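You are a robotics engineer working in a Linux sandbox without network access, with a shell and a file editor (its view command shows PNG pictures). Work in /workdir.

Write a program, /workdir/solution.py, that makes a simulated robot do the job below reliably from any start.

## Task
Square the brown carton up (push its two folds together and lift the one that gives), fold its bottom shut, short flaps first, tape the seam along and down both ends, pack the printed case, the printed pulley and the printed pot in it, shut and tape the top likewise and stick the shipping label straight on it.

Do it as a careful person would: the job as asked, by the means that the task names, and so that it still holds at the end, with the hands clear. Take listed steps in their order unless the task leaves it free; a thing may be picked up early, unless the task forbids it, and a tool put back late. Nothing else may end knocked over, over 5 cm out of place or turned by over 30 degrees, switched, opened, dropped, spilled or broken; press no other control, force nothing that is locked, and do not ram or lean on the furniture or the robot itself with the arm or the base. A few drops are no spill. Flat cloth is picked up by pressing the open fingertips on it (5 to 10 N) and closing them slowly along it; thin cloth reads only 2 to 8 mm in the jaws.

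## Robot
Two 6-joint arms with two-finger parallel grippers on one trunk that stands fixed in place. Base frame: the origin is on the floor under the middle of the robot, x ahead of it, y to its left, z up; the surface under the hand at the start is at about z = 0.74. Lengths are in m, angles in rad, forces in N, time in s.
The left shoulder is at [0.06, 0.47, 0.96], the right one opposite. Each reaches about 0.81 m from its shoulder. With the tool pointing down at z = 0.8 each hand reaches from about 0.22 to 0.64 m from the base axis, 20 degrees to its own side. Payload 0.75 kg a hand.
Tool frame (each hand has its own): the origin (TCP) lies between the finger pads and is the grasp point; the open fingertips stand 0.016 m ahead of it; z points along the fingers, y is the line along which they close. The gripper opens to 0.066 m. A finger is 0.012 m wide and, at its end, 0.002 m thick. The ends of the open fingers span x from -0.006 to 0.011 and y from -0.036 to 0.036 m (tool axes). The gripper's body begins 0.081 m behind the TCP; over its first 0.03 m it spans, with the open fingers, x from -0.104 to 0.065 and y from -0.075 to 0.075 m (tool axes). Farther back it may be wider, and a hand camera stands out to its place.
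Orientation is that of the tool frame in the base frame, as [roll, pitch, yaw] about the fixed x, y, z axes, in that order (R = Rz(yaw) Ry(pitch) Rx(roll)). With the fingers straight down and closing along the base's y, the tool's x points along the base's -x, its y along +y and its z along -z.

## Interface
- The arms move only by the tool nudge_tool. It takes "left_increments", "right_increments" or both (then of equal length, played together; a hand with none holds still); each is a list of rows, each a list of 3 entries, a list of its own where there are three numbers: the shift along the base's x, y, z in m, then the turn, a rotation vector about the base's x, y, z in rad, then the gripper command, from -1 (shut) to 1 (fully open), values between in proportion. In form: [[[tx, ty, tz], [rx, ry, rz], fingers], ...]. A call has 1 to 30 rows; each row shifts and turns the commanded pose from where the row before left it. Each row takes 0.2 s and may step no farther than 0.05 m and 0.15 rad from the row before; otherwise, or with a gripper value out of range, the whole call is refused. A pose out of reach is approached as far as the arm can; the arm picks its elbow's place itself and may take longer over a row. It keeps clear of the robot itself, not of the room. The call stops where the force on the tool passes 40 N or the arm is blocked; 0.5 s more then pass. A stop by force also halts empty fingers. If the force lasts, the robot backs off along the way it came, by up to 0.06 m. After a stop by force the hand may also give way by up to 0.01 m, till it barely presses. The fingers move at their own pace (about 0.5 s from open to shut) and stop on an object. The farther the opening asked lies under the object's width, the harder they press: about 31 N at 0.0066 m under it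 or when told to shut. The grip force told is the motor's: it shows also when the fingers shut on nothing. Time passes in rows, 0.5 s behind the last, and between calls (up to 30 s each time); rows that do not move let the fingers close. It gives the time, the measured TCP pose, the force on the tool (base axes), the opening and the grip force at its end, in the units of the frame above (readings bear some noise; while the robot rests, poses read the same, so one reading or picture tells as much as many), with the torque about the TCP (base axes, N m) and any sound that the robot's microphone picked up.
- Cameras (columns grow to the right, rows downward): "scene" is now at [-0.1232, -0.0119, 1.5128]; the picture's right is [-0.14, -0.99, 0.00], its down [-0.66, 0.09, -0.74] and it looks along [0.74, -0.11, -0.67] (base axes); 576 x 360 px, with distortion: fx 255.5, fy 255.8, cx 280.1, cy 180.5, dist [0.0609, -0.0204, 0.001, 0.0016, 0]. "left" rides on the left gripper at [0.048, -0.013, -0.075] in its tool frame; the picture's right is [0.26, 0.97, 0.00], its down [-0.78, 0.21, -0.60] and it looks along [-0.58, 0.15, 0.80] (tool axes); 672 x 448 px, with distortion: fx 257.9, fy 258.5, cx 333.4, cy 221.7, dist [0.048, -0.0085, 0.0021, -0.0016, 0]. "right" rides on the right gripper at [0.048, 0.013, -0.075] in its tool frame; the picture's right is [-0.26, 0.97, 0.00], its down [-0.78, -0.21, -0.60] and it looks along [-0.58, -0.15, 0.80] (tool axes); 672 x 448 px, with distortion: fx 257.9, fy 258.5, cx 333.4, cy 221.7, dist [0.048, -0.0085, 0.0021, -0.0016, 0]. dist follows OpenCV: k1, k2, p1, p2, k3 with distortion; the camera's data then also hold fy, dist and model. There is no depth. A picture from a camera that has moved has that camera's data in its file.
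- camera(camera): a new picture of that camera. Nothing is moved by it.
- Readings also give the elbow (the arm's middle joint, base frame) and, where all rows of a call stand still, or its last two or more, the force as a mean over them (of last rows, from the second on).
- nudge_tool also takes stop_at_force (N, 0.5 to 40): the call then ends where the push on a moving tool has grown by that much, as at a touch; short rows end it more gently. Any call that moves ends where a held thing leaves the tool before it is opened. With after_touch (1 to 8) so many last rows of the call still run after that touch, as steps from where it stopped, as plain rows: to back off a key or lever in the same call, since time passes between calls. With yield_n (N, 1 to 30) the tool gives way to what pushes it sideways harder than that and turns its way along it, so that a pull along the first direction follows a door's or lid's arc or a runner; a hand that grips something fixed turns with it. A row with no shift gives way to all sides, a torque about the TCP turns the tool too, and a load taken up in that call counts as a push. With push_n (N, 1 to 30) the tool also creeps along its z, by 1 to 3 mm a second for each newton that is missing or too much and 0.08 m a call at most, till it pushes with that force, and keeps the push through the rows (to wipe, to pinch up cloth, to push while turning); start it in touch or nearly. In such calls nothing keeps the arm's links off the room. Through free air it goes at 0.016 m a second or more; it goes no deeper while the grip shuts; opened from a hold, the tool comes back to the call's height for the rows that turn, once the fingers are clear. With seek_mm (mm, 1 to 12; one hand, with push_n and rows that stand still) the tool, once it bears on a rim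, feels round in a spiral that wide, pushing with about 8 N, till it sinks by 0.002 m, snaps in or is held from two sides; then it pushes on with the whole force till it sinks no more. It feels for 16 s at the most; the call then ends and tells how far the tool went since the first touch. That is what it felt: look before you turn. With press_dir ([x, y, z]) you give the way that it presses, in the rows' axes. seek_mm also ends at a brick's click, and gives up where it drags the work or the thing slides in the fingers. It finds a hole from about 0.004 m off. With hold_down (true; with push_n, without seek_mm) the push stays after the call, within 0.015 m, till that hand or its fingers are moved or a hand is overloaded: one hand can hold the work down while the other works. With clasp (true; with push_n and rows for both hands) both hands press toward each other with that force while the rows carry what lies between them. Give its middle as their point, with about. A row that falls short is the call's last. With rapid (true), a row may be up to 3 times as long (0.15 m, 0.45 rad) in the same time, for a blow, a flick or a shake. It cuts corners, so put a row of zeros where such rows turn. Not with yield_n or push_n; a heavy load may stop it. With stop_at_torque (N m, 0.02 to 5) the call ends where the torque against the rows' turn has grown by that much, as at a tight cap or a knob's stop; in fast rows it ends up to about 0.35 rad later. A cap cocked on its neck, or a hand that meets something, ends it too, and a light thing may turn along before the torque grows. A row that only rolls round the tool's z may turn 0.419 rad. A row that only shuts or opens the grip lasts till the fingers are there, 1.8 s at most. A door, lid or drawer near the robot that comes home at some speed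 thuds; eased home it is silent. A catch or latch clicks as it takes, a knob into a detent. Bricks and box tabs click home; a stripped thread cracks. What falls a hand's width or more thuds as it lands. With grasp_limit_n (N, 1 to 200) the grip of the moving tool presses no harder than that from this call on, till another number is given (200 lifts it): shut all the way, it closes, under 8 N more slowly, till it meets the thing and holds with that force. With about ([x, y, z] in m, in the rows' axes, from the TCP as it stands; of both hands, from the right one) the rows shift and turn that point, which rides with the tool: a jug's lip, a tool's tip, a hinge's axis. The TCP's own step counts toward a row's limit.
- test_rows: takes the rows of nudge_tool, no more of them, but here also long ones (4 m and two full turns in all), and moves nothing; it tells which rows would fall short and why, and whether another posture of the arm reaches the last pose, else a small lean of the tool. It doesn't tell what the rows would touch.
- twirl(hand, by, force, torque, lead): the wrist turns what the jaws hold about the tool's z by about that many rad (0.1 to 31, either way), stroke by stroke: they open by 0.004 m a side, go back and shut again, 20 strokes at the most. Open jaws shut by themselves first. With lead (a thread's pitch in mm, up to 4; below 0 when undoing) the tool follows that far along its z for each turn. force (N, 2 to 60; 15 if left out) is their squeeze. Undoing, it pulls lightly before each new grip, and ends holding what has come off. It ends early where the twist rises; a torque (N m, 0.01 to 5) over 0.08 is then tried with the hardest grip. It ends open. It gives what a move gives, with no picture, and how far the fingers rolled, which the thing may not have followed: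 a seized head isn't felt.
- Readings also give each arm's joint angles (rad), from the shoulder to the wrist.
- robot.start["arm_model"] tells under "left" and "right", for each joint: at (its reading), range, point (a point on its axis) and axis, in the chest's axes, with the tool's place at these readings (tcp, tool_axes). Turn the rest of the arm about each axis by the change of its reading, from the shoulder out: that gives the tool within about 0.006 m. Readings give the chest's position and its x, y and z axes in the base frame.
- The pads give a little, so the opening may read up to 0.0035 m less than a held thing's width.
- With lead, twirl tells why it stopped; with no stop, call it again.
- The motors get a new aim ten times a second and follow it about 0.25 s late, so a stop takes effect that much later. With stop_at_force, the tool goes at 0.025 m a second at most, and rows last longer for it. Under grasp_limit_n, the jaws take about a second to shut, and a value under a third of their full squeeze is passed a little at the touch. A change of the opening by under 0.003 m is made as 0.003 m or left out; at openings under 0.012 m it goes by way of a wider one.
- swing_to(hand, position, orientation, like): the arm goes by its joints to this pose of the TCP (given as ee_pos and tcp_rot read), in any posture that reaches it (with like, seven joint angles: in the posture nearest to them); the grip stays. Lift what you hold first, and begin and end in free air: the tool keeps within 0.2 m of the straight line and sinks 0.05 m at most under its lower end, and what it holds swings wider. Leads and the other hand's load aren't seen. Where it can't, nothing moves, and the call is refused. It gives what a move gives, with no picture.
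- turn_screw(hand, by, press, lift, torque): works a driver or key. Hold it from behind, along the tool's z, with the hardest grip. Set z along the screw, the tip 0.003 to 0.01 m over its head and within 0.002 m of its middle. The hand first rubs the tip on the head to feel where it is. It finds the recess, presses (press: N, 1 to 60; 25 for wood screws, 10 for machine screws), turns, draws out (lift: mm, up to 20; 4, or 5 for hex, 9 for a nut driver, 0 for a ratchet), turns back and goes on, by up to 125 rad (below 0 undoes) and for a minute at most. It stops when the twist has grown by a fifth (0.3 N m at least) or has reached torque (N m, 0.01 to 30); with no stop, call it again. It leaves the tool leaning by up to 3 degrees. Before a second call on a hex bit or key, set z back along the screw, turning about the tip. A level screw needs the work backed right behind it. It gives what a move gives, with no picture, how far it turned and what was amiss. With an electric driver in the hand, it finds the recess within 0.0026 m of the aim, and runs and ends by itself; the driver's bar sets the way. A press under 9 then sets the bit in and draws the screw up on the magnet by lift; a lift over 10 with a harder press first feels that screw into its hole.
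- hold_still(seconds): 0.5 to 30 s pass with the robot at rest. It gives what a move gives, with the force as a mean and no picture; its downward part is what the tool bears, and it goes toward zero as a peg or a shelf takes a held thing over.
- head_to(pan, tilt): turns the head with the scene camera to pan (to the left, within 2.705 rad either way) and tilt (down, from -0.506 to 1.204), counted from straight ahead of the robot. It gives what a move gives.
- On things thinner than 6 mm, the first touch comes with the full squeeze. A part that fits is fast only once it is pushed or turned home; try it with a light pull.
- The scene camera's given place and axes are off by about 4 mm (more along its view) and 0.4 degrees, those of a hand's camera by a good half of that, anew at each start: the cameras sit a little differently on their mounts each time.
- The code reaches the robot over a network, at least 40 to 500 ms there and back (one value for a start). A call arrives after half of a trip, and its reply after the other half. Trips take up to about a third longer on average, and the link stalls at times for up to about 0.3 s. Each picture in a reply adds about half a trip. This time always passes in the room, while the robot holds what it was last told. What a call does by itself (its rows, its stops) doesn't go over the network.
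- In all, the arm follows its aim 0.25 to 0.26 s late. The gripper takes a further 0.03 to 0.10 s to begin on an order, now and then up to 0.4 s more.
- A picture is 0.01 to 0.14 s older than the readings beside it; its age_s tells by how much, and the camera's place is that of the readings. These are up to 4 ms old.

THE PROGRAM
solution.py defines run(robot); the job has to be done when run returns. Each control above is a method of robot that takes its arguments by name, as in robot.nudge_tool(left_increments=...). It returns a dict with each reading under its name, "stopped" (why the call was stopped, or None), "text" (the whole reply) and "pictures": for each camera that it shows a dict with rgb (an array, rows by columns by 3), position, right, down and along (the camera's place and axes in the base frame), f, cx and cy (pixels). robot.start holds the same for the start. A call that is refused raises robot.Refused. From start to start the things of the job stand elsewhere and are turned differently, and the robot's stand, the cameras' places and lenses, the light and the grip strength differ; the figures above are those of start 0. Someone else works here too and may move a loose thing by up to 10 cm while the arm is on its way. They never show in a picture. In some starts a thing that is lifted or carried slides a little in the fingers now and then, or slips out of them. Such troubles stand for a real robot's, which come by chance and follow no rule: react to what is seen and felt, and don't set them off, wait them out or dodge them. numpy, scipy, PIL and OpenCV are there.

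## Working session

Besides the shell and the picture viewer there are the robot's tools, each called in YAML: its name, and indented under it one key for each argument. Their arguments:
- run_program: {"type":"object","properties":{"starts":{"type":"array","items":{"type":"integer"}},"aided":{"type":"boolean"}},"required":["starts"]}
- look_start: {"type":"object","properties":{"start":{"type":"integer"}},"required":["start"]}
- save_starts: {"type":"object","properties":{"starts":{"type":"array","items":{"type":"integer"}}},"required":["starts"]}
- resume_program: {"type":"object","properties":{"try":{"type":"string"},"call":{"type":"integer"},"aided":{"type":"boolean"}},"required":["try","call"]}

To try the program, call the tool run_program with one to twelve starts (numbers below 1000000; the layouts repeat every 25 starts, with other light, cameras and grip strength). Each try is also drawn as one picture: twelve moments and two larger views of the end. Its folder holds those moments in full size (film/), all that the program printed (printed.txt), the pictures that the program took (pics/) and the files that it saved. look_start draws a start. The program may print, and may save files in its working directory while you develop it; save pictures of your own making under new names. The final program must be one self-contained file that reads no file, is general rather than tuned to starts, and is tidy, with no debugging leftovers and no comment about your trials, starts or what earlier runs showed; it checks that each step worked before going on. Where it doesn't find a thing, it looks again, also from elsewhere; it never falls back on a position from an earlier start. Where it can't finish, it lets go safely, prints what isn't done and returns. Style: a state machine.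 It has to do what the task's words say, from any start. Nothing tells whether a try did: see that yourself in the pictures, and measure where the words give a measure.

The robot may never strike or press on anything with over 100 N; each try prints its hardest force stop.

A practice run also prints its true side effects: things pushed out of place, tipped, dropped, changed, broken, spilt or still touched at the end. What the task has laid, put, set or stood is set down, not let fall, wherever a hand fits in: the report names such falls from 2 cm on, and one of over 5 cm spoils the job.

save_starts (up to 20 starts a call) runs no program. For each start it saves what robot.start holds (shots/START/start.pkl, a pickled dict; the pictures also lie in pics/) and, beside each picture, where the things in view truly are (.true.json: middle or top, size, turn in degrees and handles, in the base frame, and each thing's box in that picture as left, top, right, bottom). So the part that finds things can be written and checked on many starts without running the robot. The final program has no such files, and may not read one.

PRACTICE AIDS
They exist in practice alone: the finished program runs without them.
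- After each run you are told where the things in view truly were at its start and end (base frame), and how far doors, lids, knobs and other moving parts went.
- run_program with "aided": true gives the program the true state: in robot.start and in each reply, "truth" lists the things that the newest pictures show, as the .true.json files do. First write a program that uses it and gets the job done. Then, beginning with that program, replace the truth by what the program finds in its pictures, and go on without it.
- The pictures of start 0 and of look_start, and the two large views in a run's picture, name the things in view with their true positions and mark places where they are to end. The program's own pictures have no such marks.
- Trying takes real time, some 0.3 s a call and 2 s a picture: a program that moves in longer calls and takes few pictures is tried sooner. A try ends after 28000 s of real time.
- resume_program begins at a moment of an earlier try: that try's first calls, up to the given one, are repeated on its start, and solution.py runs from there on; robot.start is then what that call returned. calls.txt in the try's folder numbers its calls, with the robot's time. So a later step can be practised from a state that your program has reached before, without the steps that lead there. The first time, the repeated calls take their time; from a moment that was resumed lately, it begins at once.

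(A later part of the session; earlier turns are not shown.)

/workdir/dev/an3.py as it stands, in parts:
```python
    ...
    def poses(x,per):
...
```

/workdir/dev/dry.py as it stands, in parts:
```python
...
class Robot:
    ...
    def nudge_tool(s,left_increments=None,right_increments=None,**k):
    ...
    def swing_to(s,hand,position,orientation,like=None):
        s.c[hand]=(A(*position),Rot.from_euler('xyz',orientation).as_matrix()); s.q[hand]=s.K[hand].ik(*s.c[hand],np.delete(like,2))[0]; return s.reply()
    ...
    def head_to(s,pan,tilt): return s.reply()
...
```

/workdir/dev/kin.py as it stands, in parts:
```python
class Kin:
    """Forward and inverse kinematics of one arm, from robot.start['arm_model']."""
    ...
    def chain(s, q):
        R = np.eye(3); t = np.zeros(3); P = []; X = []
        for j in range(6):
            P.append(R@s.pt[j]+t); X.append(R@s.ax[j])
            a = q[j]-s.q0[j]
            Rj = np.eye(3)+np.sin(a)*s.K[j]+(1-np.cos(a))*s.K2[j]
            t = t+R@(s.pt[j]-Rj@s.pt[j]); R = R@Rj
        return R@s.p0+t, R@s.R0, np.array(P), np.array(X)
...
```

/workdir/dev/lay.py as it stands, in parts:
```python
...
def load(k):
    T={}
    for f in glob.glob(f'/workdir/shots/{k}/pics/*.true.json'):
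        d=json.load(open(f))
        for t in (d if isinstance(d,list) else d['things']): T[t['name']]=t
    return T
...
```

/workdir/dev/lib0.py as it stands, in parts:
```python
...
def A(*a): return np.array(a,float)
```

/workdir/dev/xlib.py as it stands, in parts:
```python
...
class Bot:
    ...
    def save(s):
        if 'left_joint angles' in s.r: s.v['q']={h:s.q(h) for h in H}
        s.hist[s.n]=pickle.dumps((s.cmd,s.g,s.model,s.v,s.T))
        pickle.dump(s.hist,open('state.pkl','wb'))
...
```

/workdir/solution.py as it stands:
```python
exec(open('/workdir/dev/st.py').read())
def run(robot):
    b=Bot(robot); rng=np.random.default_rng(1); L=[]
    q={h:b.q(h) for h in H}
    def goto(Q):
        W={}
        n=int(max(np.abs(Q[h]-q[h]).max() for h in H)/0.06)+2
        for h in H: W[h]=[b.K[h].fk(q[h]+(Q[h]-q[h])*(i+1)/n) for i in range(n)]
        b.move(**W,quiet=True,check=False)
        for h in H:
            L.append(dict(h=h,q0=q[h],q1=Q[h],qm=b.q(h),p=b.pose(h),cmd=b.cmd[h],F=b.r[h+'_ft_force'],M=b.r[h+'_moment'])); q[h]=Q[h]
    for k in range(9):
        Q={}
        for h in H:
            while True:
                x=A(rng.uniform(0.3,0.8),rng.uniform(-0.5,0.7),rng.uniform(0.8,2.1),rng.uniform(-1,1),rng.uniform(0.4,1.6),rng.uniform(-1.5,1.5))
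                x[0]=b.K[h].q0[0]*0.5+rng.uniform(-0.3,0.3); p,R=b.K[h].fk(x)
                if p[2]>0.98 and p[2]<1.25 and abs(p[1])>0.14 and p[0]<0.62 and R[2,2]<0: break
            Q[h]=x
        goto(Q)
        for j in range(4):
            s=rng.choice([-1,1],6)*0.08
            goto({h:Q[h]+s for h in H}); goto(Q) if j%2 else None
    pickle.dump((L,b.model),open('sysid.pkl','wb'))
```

```bash
cd /workdir; OMP_NUM_THREADS=1 python3 dev/lay.py; grep -v '^exec' runs/019_start1/solution.py; echo ....; grep -v '^exec' runs/020_start26/solution.py; echo ....; grep -v '^exec' runs/034_start26/solution.py; echo ....;  grep -v '^exec' runs/040_start26/solution.py; echo ....; grep -v '^exec' runs/045_start26/solution.py
```

```text
0 [];1 [];2 ['red tape gun'];3 [];4 [];5 [];6 [];7 [];8 [];9 [];10 [];11 [];12 ['red tape gun'];13 [];14 ['red tape gun'];15 ['red tape gun'];16 [];17 [];18 [];19 ['red tape gun'];20 ['red tape gun'];21 [];22 [];23 ['red tape gun'];24 [];def run(robot):
    b=Bot(robot); k=variant(3)
    tl,tr,follow=[(11,11,1),(22,48,0),(22,11,2)][k]; print('variant',tl,tr)
    b.head(-0.1,0.85)
    c=A(*b.T['brown carton']['centre']); c[2]=0.74; a=rad(b.T['brown carton']['yaw'])
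    u=A(np.cos(a),np.sin(a),0); v=np.cross(Z,u)
    b.v.update(c=c,u=u,v=v)
    def th(): 
        C=b.T['brown carton']; print(f" #{b.n} th={b.T['left wall']['now']} tilt={C['tilt']} FL={np.round(b.r['left_ft_force'])} FR={np.round(b.r['right_ft_force'])}"); return b.T['left wall']['now']>8
    RL=T(u,rad(tl)); RR=T(-u,rad(tr)); tip=A(0.0,0,0.016)
    L0=c-0.11*u; R0=c+0.26*u
    b.go(left=(L0-0.02*u-RL@tip+0.06*Z,RL), right=(R0+0.02*u-RR@tip+0.06*Z,RR),quiet=True)
    b.move(left=(L0-0.02*u-RL@tip+0.015*Z,RL), right=(R0+0.02*u-RR@tip+0.015*Z,RR),quiet=True)
    b.raw(left_increments=rows([0,0,0],8),right_increments=rows([0,0,0],8),push_n=3,press_dir=[0,0,-1])
    b.raw(left_increments=rows(0.03*u,6),right_increments=rows(-0.03*u,6),push_n=3,press_dir=[0,0,-1]); th()
    PL=b.pose('left')[0]+RL@tip; PR=b.pose('right')[0]+RR@tip
    b.cmd['left']=(b.pose('left')[0]+0.008*u-0.004*Z,RL); b.cmd['right']=(b.pose('right')[0]-0.008*u-0.004*Z,RR)
    def at(beta,sq):
        be=rad(beta); d=u*np.cos(be)+Z*np.sin(be)
        Rl=T(u,rad(tl+(beta if follow==1 else 0))); Rr=T(-u,rad(tr-(beta if follow else 0)))
        L=np.linalg.norm(PR-PL)
        return dict(left=(PL+sq*d*A(1,1,0)-0.004*Z-Rl@tip,Rl),right=(PL+(L-sq)*d+(PR[2]-PL[2])*Z+(0.01*Z if beta else 0)-Rr@tip,Rr))
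    for beta in (6,18,30):
        for sq in (0.012,0.02,0.028,0.036):
            r=b.move(**at(beta,sq),v=0.008,quiet=True)
            if th(): b.snap('left','right','scene'); return
            if r['stopped']:
                for h in H: b.cmd[h]=b.pose(h)
                break
    b.snap('left','right','scene')
....
def run(robot):
    b=Bot(robot,('019_start26',10)); u=b.v['u']
    def th(tag=''): 
        C=b.T['brown carton']; print(f" #{b.n} {tag} th={b.T['left wall']['now']} c={C['centre']} tilt={C['tilt']} FL={np.round(b.r.get('left_ft_force',0))} FR={np.round(b.r.get('right_ft_force',0))}")
    c=A(*b.T['brown carton']['centre']); Hn=c+0.11*u; tip=A(0,0,0.016)
    RR=b.cmd['right'][1]
    def arc(angs):
        return [(Hn+0.152*(np.cos(rad(a))*u+np.sin(rad(a))*Z)+0.008*Z*(1 if up else -0.5)-0.005*u-RR@tip,RR) for a in angs]
    up=True
    b.move(left=(b.cmd['left'][0]-0.012*u,None),right=arc([25]),v=0.01); th()
    for hold in (0,0,25):
        up=True
        for a in ([35,45,55],[65,75],[85,92]):
            b.move(right=arc(a),v=0.015,quiet=True); th()
        if hold: b.wait(hold); th('held')
        else: b.snap('right','scene')
        up=False
        b.move(right=arc([85,75,65,55,45]),v=0.015,quiet=True); th()
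        b.move(right=arc([40,35,30]),v=0.015,quiet=True); th('released')
....
def run(robot):
    b=Bot(robot,('020_start26',18))
    b.rel('left',-0.004*Z,quiet=True); b.rel('right',0.05*Z,quiet=True); b.snap('scene'); show(b)
    c,R,th=cframe(b); u=unit(R[:,0]*A(1,1,0)); v=np.cross(Z,u)
    Rt=T(-u,rad(25)); Hn=c*A(1,1,0)+0.7435*Z+0.085*u
    def arc(an,dz): return [hand(Hn+0.15*(np.cos(rad(a))*u+np.sin(rad(a))*Z)+(0.0035+dz)*Z,Rt) for a in an]
    b.go(right=arc([90],0.04)[0],quiet=True)
    d=bias(b,'right',arc([90],0.02)[0]); print(d)
    b.move(right=sh(arc([90],-0.010),d),v=0.01); show(b,'press')
    b.rel('left',-0.03*u+0.02*Z,quiet=True,v=0.01); show(b,'unhook')
    b.rel('left',-0.12*u+0.15*Z,quiet=True); show(b,'away')
    for an in ((95,100),(105,110),(120,130),(140,150),(160,170)):
        b.move(right=sh(arc(an,-0.010),d),v=0.012,quiet=True); show(b,an)
    b.snap('scene')
    for an in ((160,150,140,130),(120,110,100,90)):
        b.move(right=sh(arc(an,0.012),d),v=0.015,quiet=True); show(b,an)
    b.rel('right',0.05*Z,quiet=True); show(b); b.wait(10); b.snap('scene'); show(b)
....
def run(robot):
    b=Bot(robot,('034_start26',38))
    c,R,th=b.v['cf']; R=flat(R); u,v,w=R.T; expect(b,c,R)
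    b.move(right=(A(0.30,-0.33,1.05),None),left=(A(0.32,0.25,1.08),None),quiet=True)
    def P(c,R,back=0): return kpinch(c,R,-1,rad(50),0.0,0.028,back=back,cam=-1)
    c1=A(0.395,-0.075,0.866); K=[P(*tipup(c,R,c1,rad(-40),*k)) for k in TIPUP]
    W=[P(c+0.17*Z,R,0.10),P(c+0.06*Z,R,0.10),P(c+0.005*Z,R,0.09)]+K
    enter(b,g={'left':0.6},left=W); print(wr(b,'left')); show(b)
    d=bias(b,'left',W[1]); show(b)
    b.move(left=sh(W[2:3],d),v=0.01); show(b)
    b.move(left=sh(K[:1],d),v=0.015); show(b)
    b.move(g={'left':-1}); show(b,'shut')
    if not DRY and b.r['left_gripper_width']<0.001: return
    expect(b,c1+Z,R)
    for k in K[1:]:
        b.move(left=sh([k],d),v=0.015,w=0.08,quiet=True); show(b)
    b.move(g={'left':0},quiet=True); show(b,'open'); expect(b,c1,standing(rad(-40)))
    b.rel('left',0.06*Z,quiet=True); b.move(left=(A(0.33,0.15,1.12),None),quiet=True); b.snap('scene'); show(b)
    c,R,th=cframe(b); R=flat(R); u=R[:,0]; top=c*A(1,1,0)+0.9125*Z
    Q={'left':crease2(top,u,-1,rad(12),rad(-12),1),'right':crease2(top,u,1,rad(12),rad(-15),1)}
    enter(b,g={'left':1,'right':1},**{h:sh(Q[h][:1],0.04*Z+0.02*S[h]*u)+Q[h] for h in H}); print(wr(b,'left'),wr(b,'right'))
    b.move(**{h:Q[h][0] for h in H},quiet=True); D={h:Q[h][0][0]-b.pose(h)[0] for h in H}
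    expect(b,c,R,skip=('LBF','RBF'))
    for i in (slice(0,2),slice(2,4),slice(4,6)):
        b.move(**{h:sh(Q[h][i],D[h]) for h in H},v=0.012,quiet=True); show(b)
    b.move(g={'left':-1,'right':-1}); show(b,'pinch'); b.snap('scene')
    b.move(g={'left':1,'right':1},quiet=True); show(b,'open')
    b.move(**{h:(b.cmd[h][0]+0.09*Z,None) for h in H},v=0.015,quiet=True); show(b)
    b.move(**{h:(b.cmd[h][0]+0.05*Z+A(-0.05,-0.12*S[h],0),None) for h in H},quiet=True); b.snap('scene'); show(b)
....
def run(robot):
    b=Bot(robot,('040_start26',68))
    c,R,th=b.v['cf']; R=flat(R); u=R[:,0]; n=np.cross(Z,u); expect(b,c,R,(90,90,0,0))
    top=c*A(1,1,0)+0.9165*Z
    RL=T(u,rad(35)); RR=T(n,rad(38))
    L=lambda d,z,uu=-0.04: hand(top+uu*u+(0.0785-d)*n+z*Z,RL)
    Q=lambda d,z,uu=-0.02: hand(top+uu*u-(0.0785-d)*n+z*Z,RR)
    b.move(left=(b.cmd['left'][0]+0.05*Z,None),right=(b.cmd['right'][0]-0.08*n,None),quiet=True)
    enter(b,g={'left':-1,'right':1},left=[L(-0.045,0.12),L(-0.045,0.05)],right=[Q(-0.04,0.1),Q(-0.04,0.02),Q(0.05,0.05)]); print(wr(b,'left'),wr(b,'right'))
    D=bias(b,'right',Q(-0.04,0.03)); b.move(right=sh([Q(-0.005,0.03)],D),v=0.012)
    DL=bias(b,'left',L(-0.045,0.06))
    expect(b,c,R,(90,90,0,90))
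    for P in (((0.03,0.058),),((0.058,0.046),),((0.066,0.03),(0.055,-0.014))):
        b.move(left=sh([L(*x) for x in P],DL),v=0.012,quiet=True); b.snap('scene'); show(b)
    c,R,th=cframe(b); R=flat(R); u=R[:,0]; n=np.cross(Z,u); top=c*A(1,1,0)+0.9165*Z; RR=T(n,rad(38)); RL=T(u,rad(35))
    b.move(right=sh([Q(-0.035,0.03),Q(-0.035,0.064,0.04)],D),quiet=True); expect(b,c,R,(90,90,90,90))
    for P in (((0.02,0.062),),((0.046,0.048),),((0.055,0.03),(0.048,-0.014))):
        b.move(right=sh([Q(*x,0.04) for x in P],D),v=0.012,quiet=True); b.snap('scene'); show(b)
    c,R,th=cframe(b); R=flat(R); u=R[:,0]; n=np.cross(Z,u); top=c*A(1,1,0)+0.9165*Z; RL=T(u,rad(35))
    b.move(left=sh([L(0.04,0.08)],DL),quiet=True); b.move(left=sh([L(0.074,0.08,-0.08)],DL),g={'left':1},quiet=True)
    b.move(left=sh([L(0.076,-0.012,-0.08)],DL),v=0.012); b.snap('scene'); show(b)
    b.rel('right',0.08*Z-0.08*n,quiet=True)
    G=b.T['red tape gun']; a=rad(G['yaw']); d=A(np.cos(a),np.sin(a),0); p=A(*G['handles'][0])+0.035*d; p[2]=0.766; Rg=T(d,0)
    enter(b,g={'right':1},right=[(p+0.15*Z,Rg),(p,Rg)]); b.snap('scene'); show(b,'held')
    dr=bias(b,'right',(p+0.045*Z,Rg)); b.move(right=(p+dr,Rg),v=0.012); b.move(g={'right':-1})
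    b.rel('right',0.03*Z,v=0.01,quiet=True); b.rel('right',0.27*Z,v=0.02,quiet=True); b.snap('right'); gshow(b)
```

View /tmp/a.png

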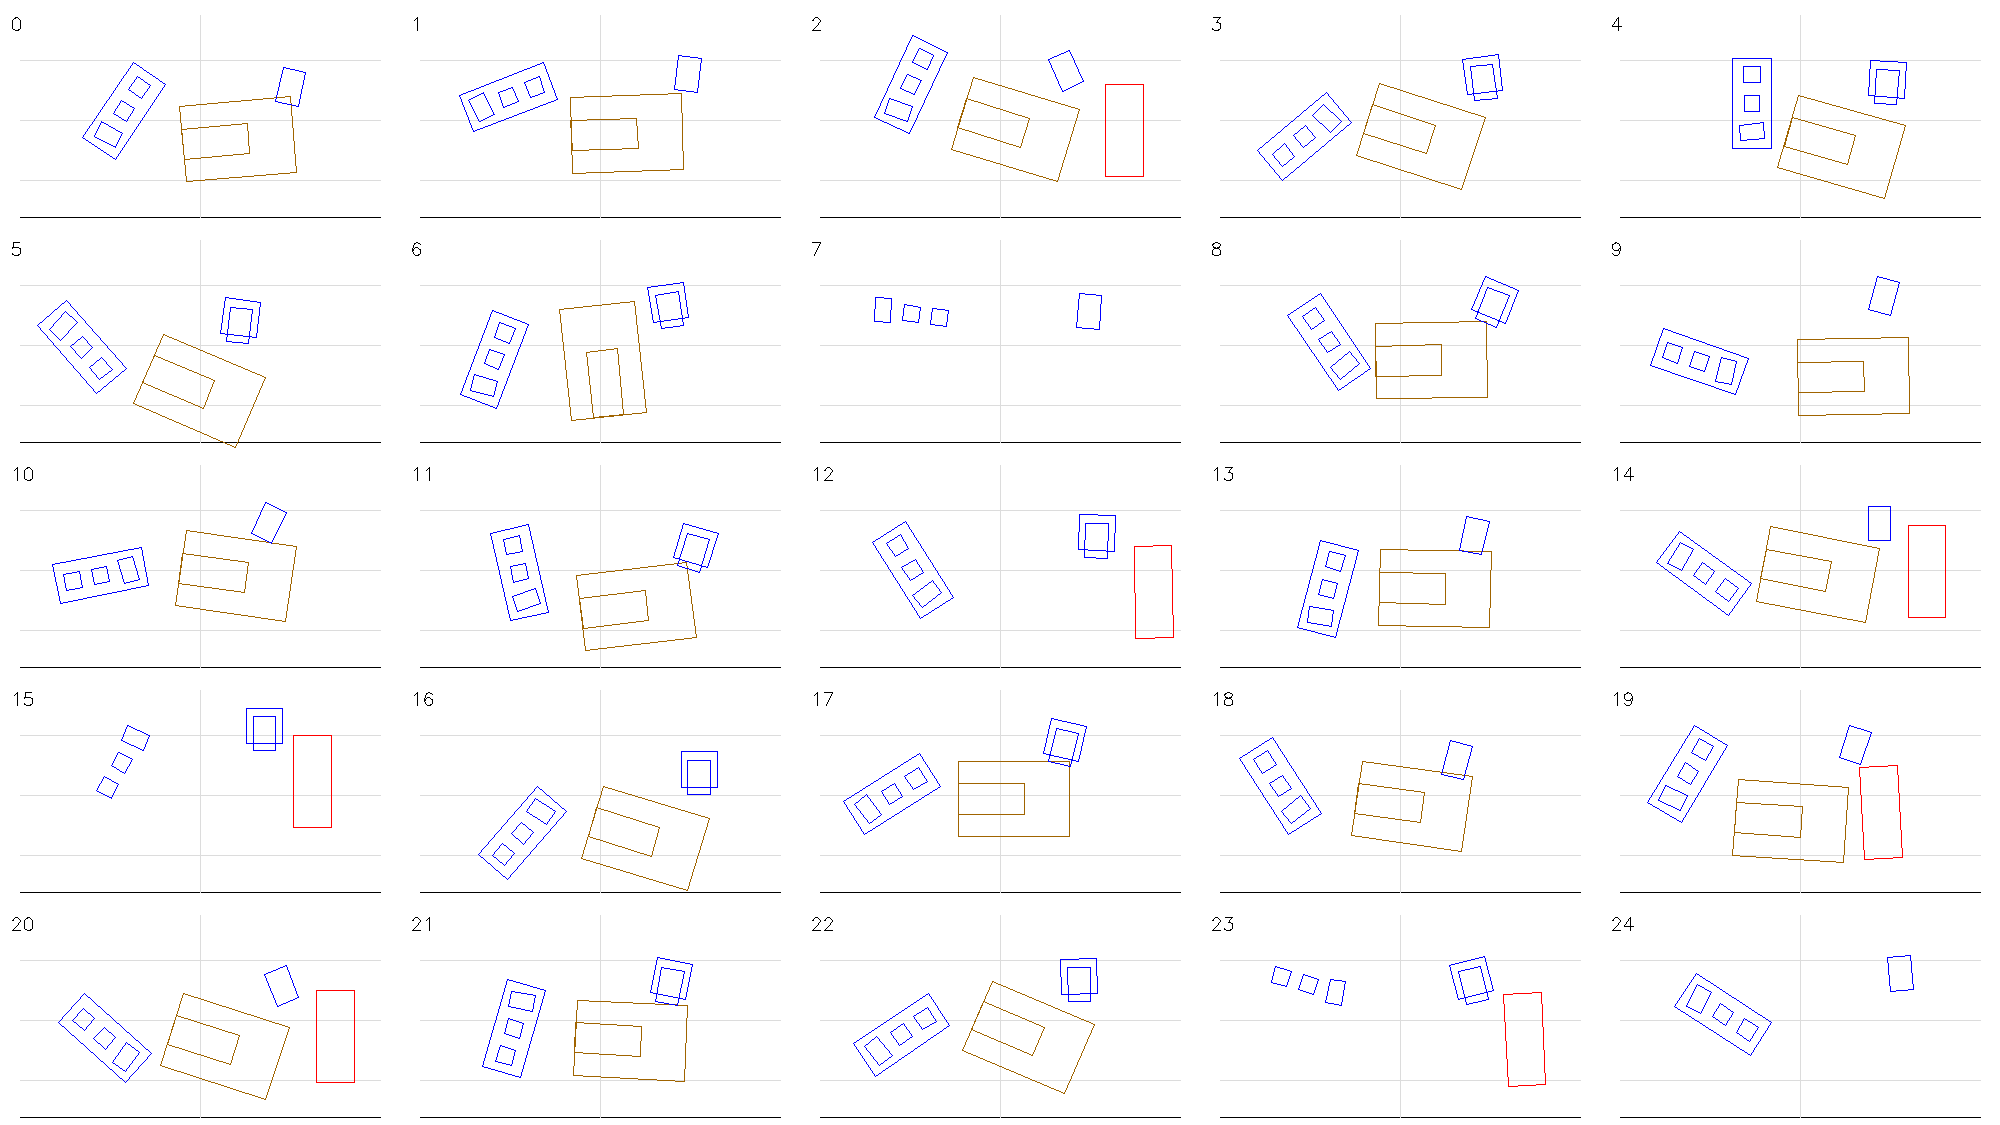

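```bash
cd /workdir; cat > /tmp/t.py <<'EOF'
exec(open('/workdir/dev/xlib.py').read())
np.set_printoptions(precision=4,suppress=True,linewidth=200)
for k in (1,7):
  m=pickle.load(open(f'/workdir/shots/{k}/start.pkl','rb'))['arm_model']
  for h in H:
    K=Kin(m[h],A(0,0,0.96)); p,R,P,Xx=K.chain(np.zeros(6)); print(k,h,p,'\n',R,'\n',np.c_[P,Xx], K.lim.T)
EOF
OMP_NUM_THREADS=1 python3 /tmp/t.py; cat dev/lib0.py; python3 - <<'EOF'
import pickle
s=pickle.load(open('/workdir/shots/3/start.pkl','rb')); print(s['text']); print({k:(v if k!='rgb' else v.shape) for k,v in s['pictures']['left'].items()}); print({k:(v if k!='rgb' else v.shape) for k,v in s['pictures']['scene'].items()}); print(s['arm_model']['left'].keys())
EOF
```

```text
1 left [0.1194 0.47   1.7598] 
 [[ 1.      0.0009 -0.0009]
 [-0.0009  1.      0.0001]
 [ 0.0009 -0.0001  1.    ]] 
 [[ 0.06    0.47    0.912   0.      0.     -1.    ]
 [ 0.06    0.47    0.96    0.0001  1.      0.    ]
 [ 0.1195  0.47    1.26    0.0001  1.      0.    ]
 [ 0.1195  0.47    1.46    0.0001 -0.     -1.    ]
 [ 0.1194  0.47    1.56    0.0001  1.     -0.    ]
 [ 0.1194  0.47    1.6648  0.0001 -0.0001 -1.    ]] [[-3.0543 -1.8151  0.0349 -3.0543 -1.8326 -3.0543]
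 [ 3.0543  1.2217  3.1067  3.0543  2.1991  3.0543]]
1 right [ 0.1194 -0.47    1.7597] 
 [[ 1.     -0.0007 -0.0008]
 [ 0.0007  1.     -0.    ]
 [ 0.0008  0.      1.    ]] 
 [[ 0.06   -0.47    0.9119  0.      0.      1.    ]
 [ 0.06   -0.47    0.96    0.0001  1.      0.    ]
 [ 0.1195 -0.47    1.26    0.0001  1.     -0.    ]
 [ 0.1195 -0.4701  1.46    0.     -0.      1.    ]
 [ 0.1195 -0.47    1.56    0.0001  1.      0.    ]
 [ 0.1195 -0.47    1.6647 -0.      0.      1.    ]] [[-3.0543 -1.8151  0.0349 -3.0543 -1.8326 -3.0543]
 [ 3.0543  1.2217  3.1067  3.0543  2.1991  3.0543]]
7 left [0.1195 0.47   1.7598] 
 [[ 1.      0.0007 -0.0007]
 [-0.0007  1.     -0.    ]
 [ 0.0007  0.      1.    ]] 
 [[ 0.06    0.47    0.912   0.      0.     -1.    ]
 [ 0.06    0.47    0.96   -0.      1.      0.    ]
 [ 0.1195  0.47    1.26   -0.      1.      0.    ]
 [ 0.1195  0.47    1.46   -0.0001  0.     -1.    ]
 [ 0.1195  0.47    1.56   -0.      1.      0.    ]
 [ 0.1196  0.47    1.6647 -0.0001  0.     -1.    ]] [[-3.0543 -1.8151  0.0349 -3.0543 -1.8326 -3.0543]
 [ 3.0543  1.2217  3.1067  3.0543  2.1991  3.0543]]
7 right [ 0.1196 -0.4701  1.7598] 
 [[ 1.     -0.001  -0.0006]
 [ 0.001   1.     -0.0001]
 [ 0.0006  0.0001  1.    ]] 
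 [[ 0.06   -0.47    0.9119  0.      0.      1.    ]
 [ 0.06   -0.47    0.96   -0.0001  1.      0.    ]
 [ 0.1195 -0.47    1.26   -0.0001  1.      0.    ]
 [ 0.1196 -0.47    1.46    0.     -0.      1.    ]
 [ 0.1196 -0.47    1.5601 -0.0001  1.     -0.    ]
 [ 0.1196 -0.47    1.6648  0.0001 -0.0001  1.    ]] [[-3.0543 -1.8151  0.0349 -3.0543 -1.8326 -3.0543]
 [ 3.0543  1.2217  3.1067  3.0543  2.1991  3.0543]]
import numpy as np, time, pickle
from scipy.spatial.transform import Rotation as Rot
from PIL import Image
np.set_printoptions(precision=4, suppress=True, linewidth=200)
DOWN = np.diag([-1.,1.,-1.])
def Rz(a): return Rot.from_rotvec([0,0,a]).as_matrix()
def Ry(a): return Rot.from_rotvec([0,a,0]).as_matrix()
def Rx(a): return Rot.from_rotvec([a,0,0]).as_matrix()
def rv(R): return Rot.from_matrix(R).as_rotvec()
def A(*a): return np.array(a,float)
time_s: 0.0
left_ee_pos: [0.3925, 0.242, 0.9768]
left_tcp_rot: [3.133, -0.01, -3.141]
left_ft_force: [0.0, -0.2, 0.2]
left_moment: [0.01, -0.02, 0.0]
left_gripper_width: 0.0659
left_grasp_force: 0.1
left_joint angles: [0.6, 0.183, 0.0, 1.613, 0.0, 1.358, 0.6]
left_elbow: [0.1541, 0.406, 1.2439]
right_ee_pos: [0.3457, -0.0766, 1.0171]
right_tcp_rot: [-3.131, -0.009, -3.14]
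right_ft_force: [-0.4, 0.3, -0.4]
right_moment: [-0.01, 0.03, 0.02]
right_gripper_width: 0.0659
right_grasp_force: 0.0
right_joint angles: [0.942, 0.471, 0.0, 1.044, 0.002, 1.639, 0.941]
right_elbow: [0.171, -0.3172, 1.2]
chest position: [0.0001, 0.0002, 0.96]
chest axes: [[1.0, 0.0, 0.0], [0.0, 1.0, 0.0], [0.0, 0.0, 1.0]]
head pan, tilt: [0.045, 0.759]
{'position': array([0.3456, 0.2281, 1.0528]), 'right': array([-0.2557,  0.9667,  0.0108]), 'down': array([0.7823, 0.2003, 0.5897]), 'along': array([ 0.568 ,  0.1592, -0.8075]), 'f': 257.9, 'cx': 333.4, 'cy': 221.7, 'fy': 258.5, 'dist': array([ 0.048 , -0.0085,  0.0021, -0.0016,  0.    ]), 'model': 'radial', 'age_s': 0.041, 'rgb': (448, 672, 3)}
{'position': array([-0.1236,  0.0039,  1.5104]), 'right': array([ 0.0462, -0.9989,  0.    ]), 'down': array([-0.687 , -0.0318, -0.7259]), 'along': array([ 0.7252,  0.0335, -0.6878]), 'f': 234.9, 'cx': 280.1, 'cy': 180.5, 'fy': 235.2, 'dist': array([ 0.0609, -0.0204,  0.001 ,  0.0016,  0.    ]), 'model': 'radial', 'age_s': 0.032, 'rgb': (360, 576, 3)}
dict_keys(['at', 'range', 'point', 'axis', 'slides', 'tcp', 'tool_axes'])
```

```bash
mkdir -p /workdir/src; cd /workdir; python3 -c "import cv2,scipy;print(cv2.__version__,hasattr(cv2,'SIFT_create'),scipy.__version__)"
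cat > src/a_base.py <<'EOF'
"""Squares up a flat carton, tapes its bottom, packs three parts, tapes its top and labels it."""
import itertools

import cv2
import numpy as np
from scipy import ndimage, optimize
from scipy.spatial.transform import Rotation

X, Y, Z = np.eye(3)
LEVEL = np.array([1.0, 1.0, 0.0])
HANDS = ("left", "right")
TABLE = 0.74
TIP = np.array([0.004, 0.0, 0.016])     # middle of the fingertips' ends, tool frame
rad, deg, norm = np.radians, np.degrees, np.linalg.norm


class Failed(Exception):
    """A step did not have the result it should have."""


# ---------------------------------------------------------------- geometry

def vec(*values):
    return np.array(values, float)


def unit(v):
    return np.asarray(v, float) / norm(v)


def heading(angle):
    return vec(np.cos(angle), np.sin(angle), 0)


def bearing(v):
    return float(np.arctan2(v[1], v[0]))


def wrap(angle, period=2 * np.pi):
    return (angle + period / 2) % period - period / 2


def spin(rotvec):
    return cv2.Rodrigues(np.asarray(rotvec, float))[0]


def turn(axis, angle):
    return spin(unit(axis) * angle)


def rotvec(R):
    return Rotation.from_matrix(R).as_rotvec()


def axes(z, x):
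    """Rotation with this z axis, and its x axis as near to x as can be."""
    z = unit(z)
    x = unit(x - z * (x @ z))
    return np.column_stack([x, np.cross(z, x), z])


def tilted(way, degrees):
    """Tool leaning from straight down toward a level direction, camera underneath."""
    a = rad(degrees)
    return axes(way * np.sin(a) - Z * np.cos(a), -way * np.cos(a) - Z * np.sin(a))


def tip_at(point, R, tip=TIP):
    """Tool pose that puts a point of the tool at a point of the room."""
    return point - R @ tip, R


def shifted(pose, by):
    return pose[0] + by, pose[1]


def between(a, b, f):
    return a[0] + (b[0] - a[0]) * f, spin(rotvec(b[1] @ a[1].T) * f) @ a[1]


def about_y(a):
    c, s = np.cos(a), np.sin(a)
    return np.array([[c, 0, s], [0, 1, 0], [-s, 0, c]])


def about_z(a):
    c, s = np.cos(a), np.sin(a)
    return np.array([[c, -s, 0], [s, c, 0], [0, 0, 1]])
EOF
cat > src/b_arm.py <<'EOF'


# ---------------------------------------------------------------- arms

class Arm:
    """Kinematics of one arm, and the allowance that its soft, sticky joints need.

    Joint angles are counted about +z, +y, +y, +z, +y, +z of the upright arm.
    """
    JOINTS = [0, 1, 3, 4, 5, 6]
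    FRICTION = vec(0.0033, 0.017, 0.008, 0.0038, 0.0055, 0.004)     # rad that a joint trails
    SAG = vec(0, 0.03, 0.01, 0.04, 0.015, 0)                        # rad for each metre of lever
    GIVE = vec(0, 0.005, 0.005, 0.03, 0.02, 0)                      # rad for each N m of load

    def __init__(self, name, model, chest):
        self.name = name
        mirror = np.sign(model["axis"][0][2])
        self.signs = vec(mirror, 1, 1, mirror, 1, mirror)
        self.limits = np.sort(np.array(model["range"])[self.JOINTS] * self.signs[:, None])
        points = np.array(model["point"])[self.JOINTS] + chest
        self.shoulder = points[1]
        upper = points[2] - points[1]
        self.upper = norm(upper)
        self.crook = np.arctan2(norm(upper[:2]), upper[2]) - model["at"][1]
        self.fore = norm(points[4] - points[2])
        self.hand = norm(np.array(model["tcp"]) + chest - points[4])
        self.goal = self.q = self.sent = None       # wanted joints, read joints, commanded pose
        self.way = np.zeros(6)                      # last direction of each joint
        self.trim = np.zeros(6)
        self.load = 0.0
        self.grip = 1.0

    def chain(self, q):
        """Tool pose, and the 6 x 6 Jacobian about the TCP."""
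        base = about_z(q[0])
        elbow = self.shoulder + base @ about_y(q[1] + self.crook)[:, 2] * self.upper
        fore = base @ about_y(q[1] + q[2])
        wrist = elbow + fore[:, 2] * self.fore
        rolled = fore @ about_z(q[3])
        R = rolled @ about_y(q[4]) @ about_z(q[5])
        p = wrist + R[:, 2] * self.hand
        lines = np.array([Z, base[:, 1], base[:, 1], fore[:, 2], rolled[:, 1], R[:, 2]])
        points = np.array([self.shoulder, self.shoulder, elbow, wrist, wrist, wrist])
        return (p, R), np.vstack([np.cross(lines, p - points).T, lines.T])

    def pose(self, q=None):
        return self.chain(self.goal if q is None else q)[0]

    def solve(self, pose, bend):
        """Joints for a pose with the wrist bent to this side, or None if it is out of reach."""
        p, R = pose
        d = p - R[:, 2] * self.hand - self.shoulder
        cos = (d @ d - self.upper ** 2 - self.fore ** 2) / (2 * self.upper * self.fore)
        if abs(cos) >= 1:
            return None
        e = np.arccos(cos)
        q0 = np.arctan2(d[1], d[0])
        lift = np.arctan2(np.hypot(d[0], d[1]), d[2])
        lift -= np.arctan2(self.fore * np.sin(e), self.upper + self.fore * cos)
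        M = (about_z(q0) @ about_y(lift + e)).T @ R
        return vec(q0, lift - self.crook, e + self.crook,
                   np.arctan2(bend * M[1, 2], bend * M[0, 2]),
                   bend * np.arccos(np.clip(M[2, 2], -1, 1)),
                   np.arctan2(bend * M[2, 1], -bend * M[2, 0]))

    def follow(self, poses, q):
        """Joints along a dense path that begins at q, or None."""
        path = []
        for pose in poses:
            new = self.solve(pose, np.sign(q[4]))
            if new is None:
                return None
            q = q + wrap(new - q)
            path.append(q)
        return np.array(path)

    def margin(self, path):
        """Least distance (rad) of joints from their limits, a straight elbow and a straight wrist."""
        if path is None:
            return -1.0
        path = np.atleast_2d(path)
        return min((path - self.limits[:, 0]).min(), (self.limits[:, 1] - path).min(),
                   path[:, 2].min() - self.crook - 0.3, np.abs(path[:, 4]).min() - 0.1)

    def command(self, q, last):
        """The pose to command so that the arm, coming from `last`, gets to q."""
        self.way = np.clip(self.way + (q - last) / 0.003, -1, 1)
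        lever = self.chain(q)[1][2]
        q = q + self.FRICTION * self.way + (self.SAG + self.GIVE * self.load) * lever + self.trim
        return self.pose(np.clip(q, self.limits[:, 0] + 0.005, self.limits[:, 1] - 0.005))


def densify(poses, step=0.03, angle=0.12):
    dense = [poses[0]]
    for a, b in zip(poses, poses[1:]):
        n = int(max(norm(b[0] - a[0]) / step, norm(rotvec(b[1] @ a[1].T)) / angle)) + 1
        dense += [between(a, b, (i + 1) / n) for i in range(n)]
    return dense


class Body:
    """Moves the two arms and keeps the newest readings."""

    def __init__(self, robot):
        self.robot = robot
        chest = np.array(robot.start["chest position"], float)
        self.arms = {h: Arm(h, robot.start["arm_model"][h], chest) for h in HANDS}
        self.heard = []
        self.take(robot.start)
        for arm in self.arms.values():
            arm.goal, arm.sent = arm.q, arm.pose(arm.q)

    def take(self, reply):
        self.reply = {k: v for k, v in reply.items() if k != "pictures"}
        for h, arm in self.arms.items():
            arm.q = np.array(reply[h + "_joint angles"])[Arm.JOINTS] * arm.signs
        for line in reply["text"].splitlines():
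            if line.startswith("heard:"):
                self.heard += [word.strip() for word in line[6:].split(",")]

    def where(self, hand):
        return self.arms[hand].pose(self.arms[hand].q)

    def goal(self, hand):
        return self.arms[hand].pose()

    def lag(self, hand):
        """How far the fingertips stand off the place they were sent to."""
        (p, R), (p0, R0) = self.where(hand), self.goal(hand)
        return p + R @ TIP - p0 - R0 @ TIP

    def width(self, hand):
        return self.reply[hand + "_gripper_width"]

    def force(self, hand):
        return np.array(self.reply[hand + "_ft_force"])

    def play(self, paths, grip=None, **options):
        """Runs joint paths, one row each 0.2 s. A shorter path waits at its end."""
        for h, value in (grip or {}).items():
            self.arms[h].grip = value
            paths.setdefault(h, [self.arms[h].goal])
        count = max(len(path) for path in paths.values())
        rows = {h: [] for h in paths}
        for i in range(count):
            steps = {}
            for h, path in paths.items():
                arm = self.arms[h]
                q = path[min(i, len(path) - 1)]
                aim = arm.command(q, arm.goal)
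                steps[h] = aim[0] - arm.sent[0], rotvec(aim[1] @ arm.sent[1].T)
                arm.goal, arm.sent = q, aim
            n = int(max(max(norm(d) / 0.049, norm(a) / 0.148) for d, a in steps.values())) + 1
            for h, (d, a) in steps.items():
                rows[h] += [[(d / n).tolist(), (a / n).tolist(), float(self.arms[h].grip)]] * n
        for i in range(0, len(rows[h]), 30):
            self.take(self.robot.nudge_tool(
                **{h + "_increments": r[i:i + 30] for h, r in rows.items()}, **options))
            if self.reply["stopped"] or "out of reach" in self.reply["text"]:
                for h in paths:
                    arm = self.arms[h]
                    arm.goal, arm.sent, arm.way = arm.q, arm.pose(arm.q), np.zeros(6)
                raise Failed("an arm was stopped: %s" % (self.reply["stopped"] or "out of reach"))

    def move(self, left=None, right=None, step=0.03, angle=0.11, grip=None, **options):
        """Straight lines through poses; the hands reach their nth poses together."""
        ways = {h: [w] if isinstance(w, tuple) else list(w)
                for h, w in zip(HANDS, (left, right)) if w is not None}
        last = {h: self.goal(h) for h in ways}
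        dense = {h: [] for h in ways}
        for k in range(max(map(len, ways.values()), default=0)):
            aim = {h: w[min(k, len(w) - 1)] for h, w in ways.items()}
            n = int(max(max(norm(aim[h][0] - last[h][0]) / step,
                            norm(rotvec(aim[h][1] @ last[h][1].T)) / angle) for h in ways)) + 1
            for h in ways:
                dense[h] += [between(last[h], aim[h], (i + 1) / n) for i in range(n)]
            last = aim
        paths = {h: self.arms[h].follow(dense[h], self.arms[h].goal) for h in ways}
        for h, path in paths.items():
            if self.arms[h].margin(path) < -0.05:
                raise Failed("the %s arm cannot follow its path" % h)
        self.play(paths, grip, **options)

    def shift(self, hand, by, **options):
        self.move(**{hand: shifted(self.goal(hand), by)}, **options)

    def grip(self, **values):
        self.play({}, values)

    def settle(self, *hands, tolerance=0.002):
        """In free air: learns what the arms still lack, and makes it up."""
        for _ in range(3):
            for h in hands:
                arm = self.arms[h]
                arm.trim = np.clip(arm.trim + 0.8 * (arm.goal - arm.q), -0.08, 0.08)
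            off = [h for h in hands if norm(self.lag(h)) > tolerance]
            if not off:
                return
            for h in off:
                arm = self.arms[h]
                error = arm.goal - arm.q
                arm.way = np.where(np.abs(error) > 0.003, np.sign(error), arm.way)
            self.play({h: [self.arms[h].goal] for h in off})

    def swing(self, hand, q):
        """By the robot's own planner; the only way to bend the wrist to its other side."""
        arm = self.arms[hand]
        p, R = arm.pose(q)
        way = np.sign(q - arm.q)
        self.take(self.robot.swing_to(
            hand=hand, position=p.tolist(), orientation=Rotation.from_matrix(R).as_euler("xyz").tolist(),
            like=np.insert(q * arm.signs, 2, 0).tolist()))
        arm.goal, arm.sent, arm.way = q, (p, R), way
        if np.abs(arm.q - q).max() > 0.3:
            raise Failed("the %s arm did not reach its posture" % hand)

    def posture(self, hand, poses):
        """Joints at the first pose from which the whole path can be followed best."""
        arm = self.arms[hand]
        dense, best = densify(poses), (-np.inf, None)
        for bend in (1, -1):
            q = arm.solve(dense[0], bend)
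            margin = arm.margin(None if q is None else arm.follow(dense, q))
            if margin > -0.05:
                best = max(best, (min(margin, 0.2) + 0.15 * (bend * arm.goal[4] > 0), q), key=lambda b: b[0])
        if best[1] is None:
            raise Failed("the %s arm cannot reach there" % hand)
        return best[1]

    def route(self, hand, q):
        """Joint path to q: the fingertips go straight while the wrist joints turn evenly."""
        arm = self.arms[hand]
        q0, p0, p1 = arm.goal, arm.pose()[0], arm.pose(q)[0]
        n = int(max(np.abs(q - q0)[3:].sum() / 0.2, np.abs(q - q0).max() / 0.11, norm(p1 - p0) / 0.04)) + 2
        path = []
        for f in np.arange(1, n + 1) / n:
            now = q0 + (q - q0) * f
            for _ in range(4):
                (p, _), J = arm.chain(now)
                J = J[:3, :3]
                now[:3] += J.T @ np.linalg.solve(J @ J.T + 1e-3 * np.eye(3), p0 + (p1 - p0) * f - p)
                now[2] = max(now[2], min(q0[2], q[2], 0.7))
            path.append(now)
        return path

    def go(self, grip=None, **targets):
        """Through free air to joint postures, or to the beginning of paths."""
        paths = {}
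        for h, target in targets.items():
            q = target if isinstance(target, np.ndarray) else self.posture(
                h, [target] if isinstance(target, tuple) else target)
            if q[4] * self.arms[h].goal[4] < 0:
                self.swing(h, q)
            paths[h] = self.route(h, q)
        self.play(paths, grip)

    def picture(self, camera):
        reply = self.robot.camera(camera=camera)
        return reply["pictures"][camera]
EOF
cat > dev/hooks.py <<'EOF'

# ======== development hooks (not part of the final program)
import pickle, os, time
from PIL import Image
np.set_printoptions(precision=3, suppress=True, linewidth=200)
class Spy:
    def __init__(s, robot, n=0):
        s.r=robot; s.start=robot.start; s.n=n; s.Refused=robot.Refused; s.T={}; s.seen=set(); s.last=robot.start; s.note(robot.start)
    def note(s,r):
        for t in r.get('truth',[]) or []: s.T[t['name'].replace('brown carton ','')]=t
        if r.get('truth') is not None: s.seen={t['name'].replace('brown carton ','') for t in r['truth']}
        if 'left_ee_pos' in r: s.last=r
    def __getattr__(s,name):
        f=getattr(s.r,name)
        def call(**k):
            try: r=f(**k)
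            except s.Refused as e: print('  REFUSED',name,e); raise
            s.n+=1; s.note(r)
            for l in r['text'].split('\n'):
                if name!='camera' and l and not l.startswith(('left_','right_','time_s','chest','head pan','left joints','right joints','stopped in','stops so far')): print(f'  #{s.n}>>',l[:200])
            if name=='camera':
                c=k['camera']; p=r['pictures'][c]; f_=f'{s.n:03d}_{c[0]}'
                Image.fromarray(p['rgb']).save(f_+'.png')
                pickle.dump(dict(pic=p,truth=r.get('truth'),T=s.T,r={k:v for k,v in s.last.items() if k not in('pictures','truth','text','arm_model')}),open(f_+'.pkl','wb'))
            return r
        return call
def mm(v): return (1e3*np.asarray(v)).round().astype(int)
EOF
cat > dev/build.sh <<'EOF'
#!/bin/bash
cd /workdir; cat src/*.py dev/hooks.py "$@" > solution.py; python3 -m py_compile solution.py
EOF
chmod +x dev/build.sh
cat > /tmp/x.py <<'EOF'
def run(robot):
    robot=Spy(robot); b=Body(robot); rng=np.random.default_rng(2); L=[]
    for h in HANDS:
        a=b.arms[h]; print(a.upper,a.crook,a.fore,a.hand,mm(a.pose(a.q)[0]-robot.start[h+'_ee_pos']))
        b.swing(h,a.solve((vec(0.3,0.3*(1 if h=='left' else -1),1.08),a.pose()[1]),1))
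    b.take(robot.head_to(pan=0,tilt=0.85)); b.picture('scene')
    for k in range(22):
        Q={}
        for h in HANDS:
            a=b.arms[h]; s=1 if h=='left' else -1
            while True:
                p=vec(rng.uniform(0.3,0.55),s*rng.uniform(0.11,0.4),rng.uniform(0.93,1.05))
                R=tilted(heading(-s*rng.uniform(-0.3,1.8)),rng.uniform(5,60))@about_z(rng.uniform(-1.3,1.3)); q=a.solve((p,R),1)
                look=R@vec(-0.58,0.15*s,0.8); t=p+look*(0.74-p[2]-0.05)/look[2]
                if a.margin(q)>0.25 and look[2]<-0.6 and 0.35<t[0]<0.7 and abs(t[1])<0.45 and abs(q[3])<1.5: break
            Q[h]=q
        q0={h:b.arms[h].goal for h in HANDS}; b.go(**Q)
        for j in range(3):
            for h in HANDS:
                a=b.arms[h]; L.append(dict(h=h,goal=a.goal,q=a.q,way=a.way.copy(),J=a.chain(a.goal)[1],lag=b.lag(h),j=j))
            if j==0:
                for h in HANDS: b.picture(h)
            if j<2: b.move(**{h:shifted(b.goal(h),rng.uniform(-0.025,0.025,3)) for h in HANDS},step=0.012)
    pickle.dump(L,open('sysid.pkl','wb'))
    print(mm(np.std([l['lag'] for l in L],0)),mm(np.mean([l['lag'] for l in L],0)))
EOF
dev/build.sh /tmp/x.py
```

```text
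4.12.0 True 1.16.1
```

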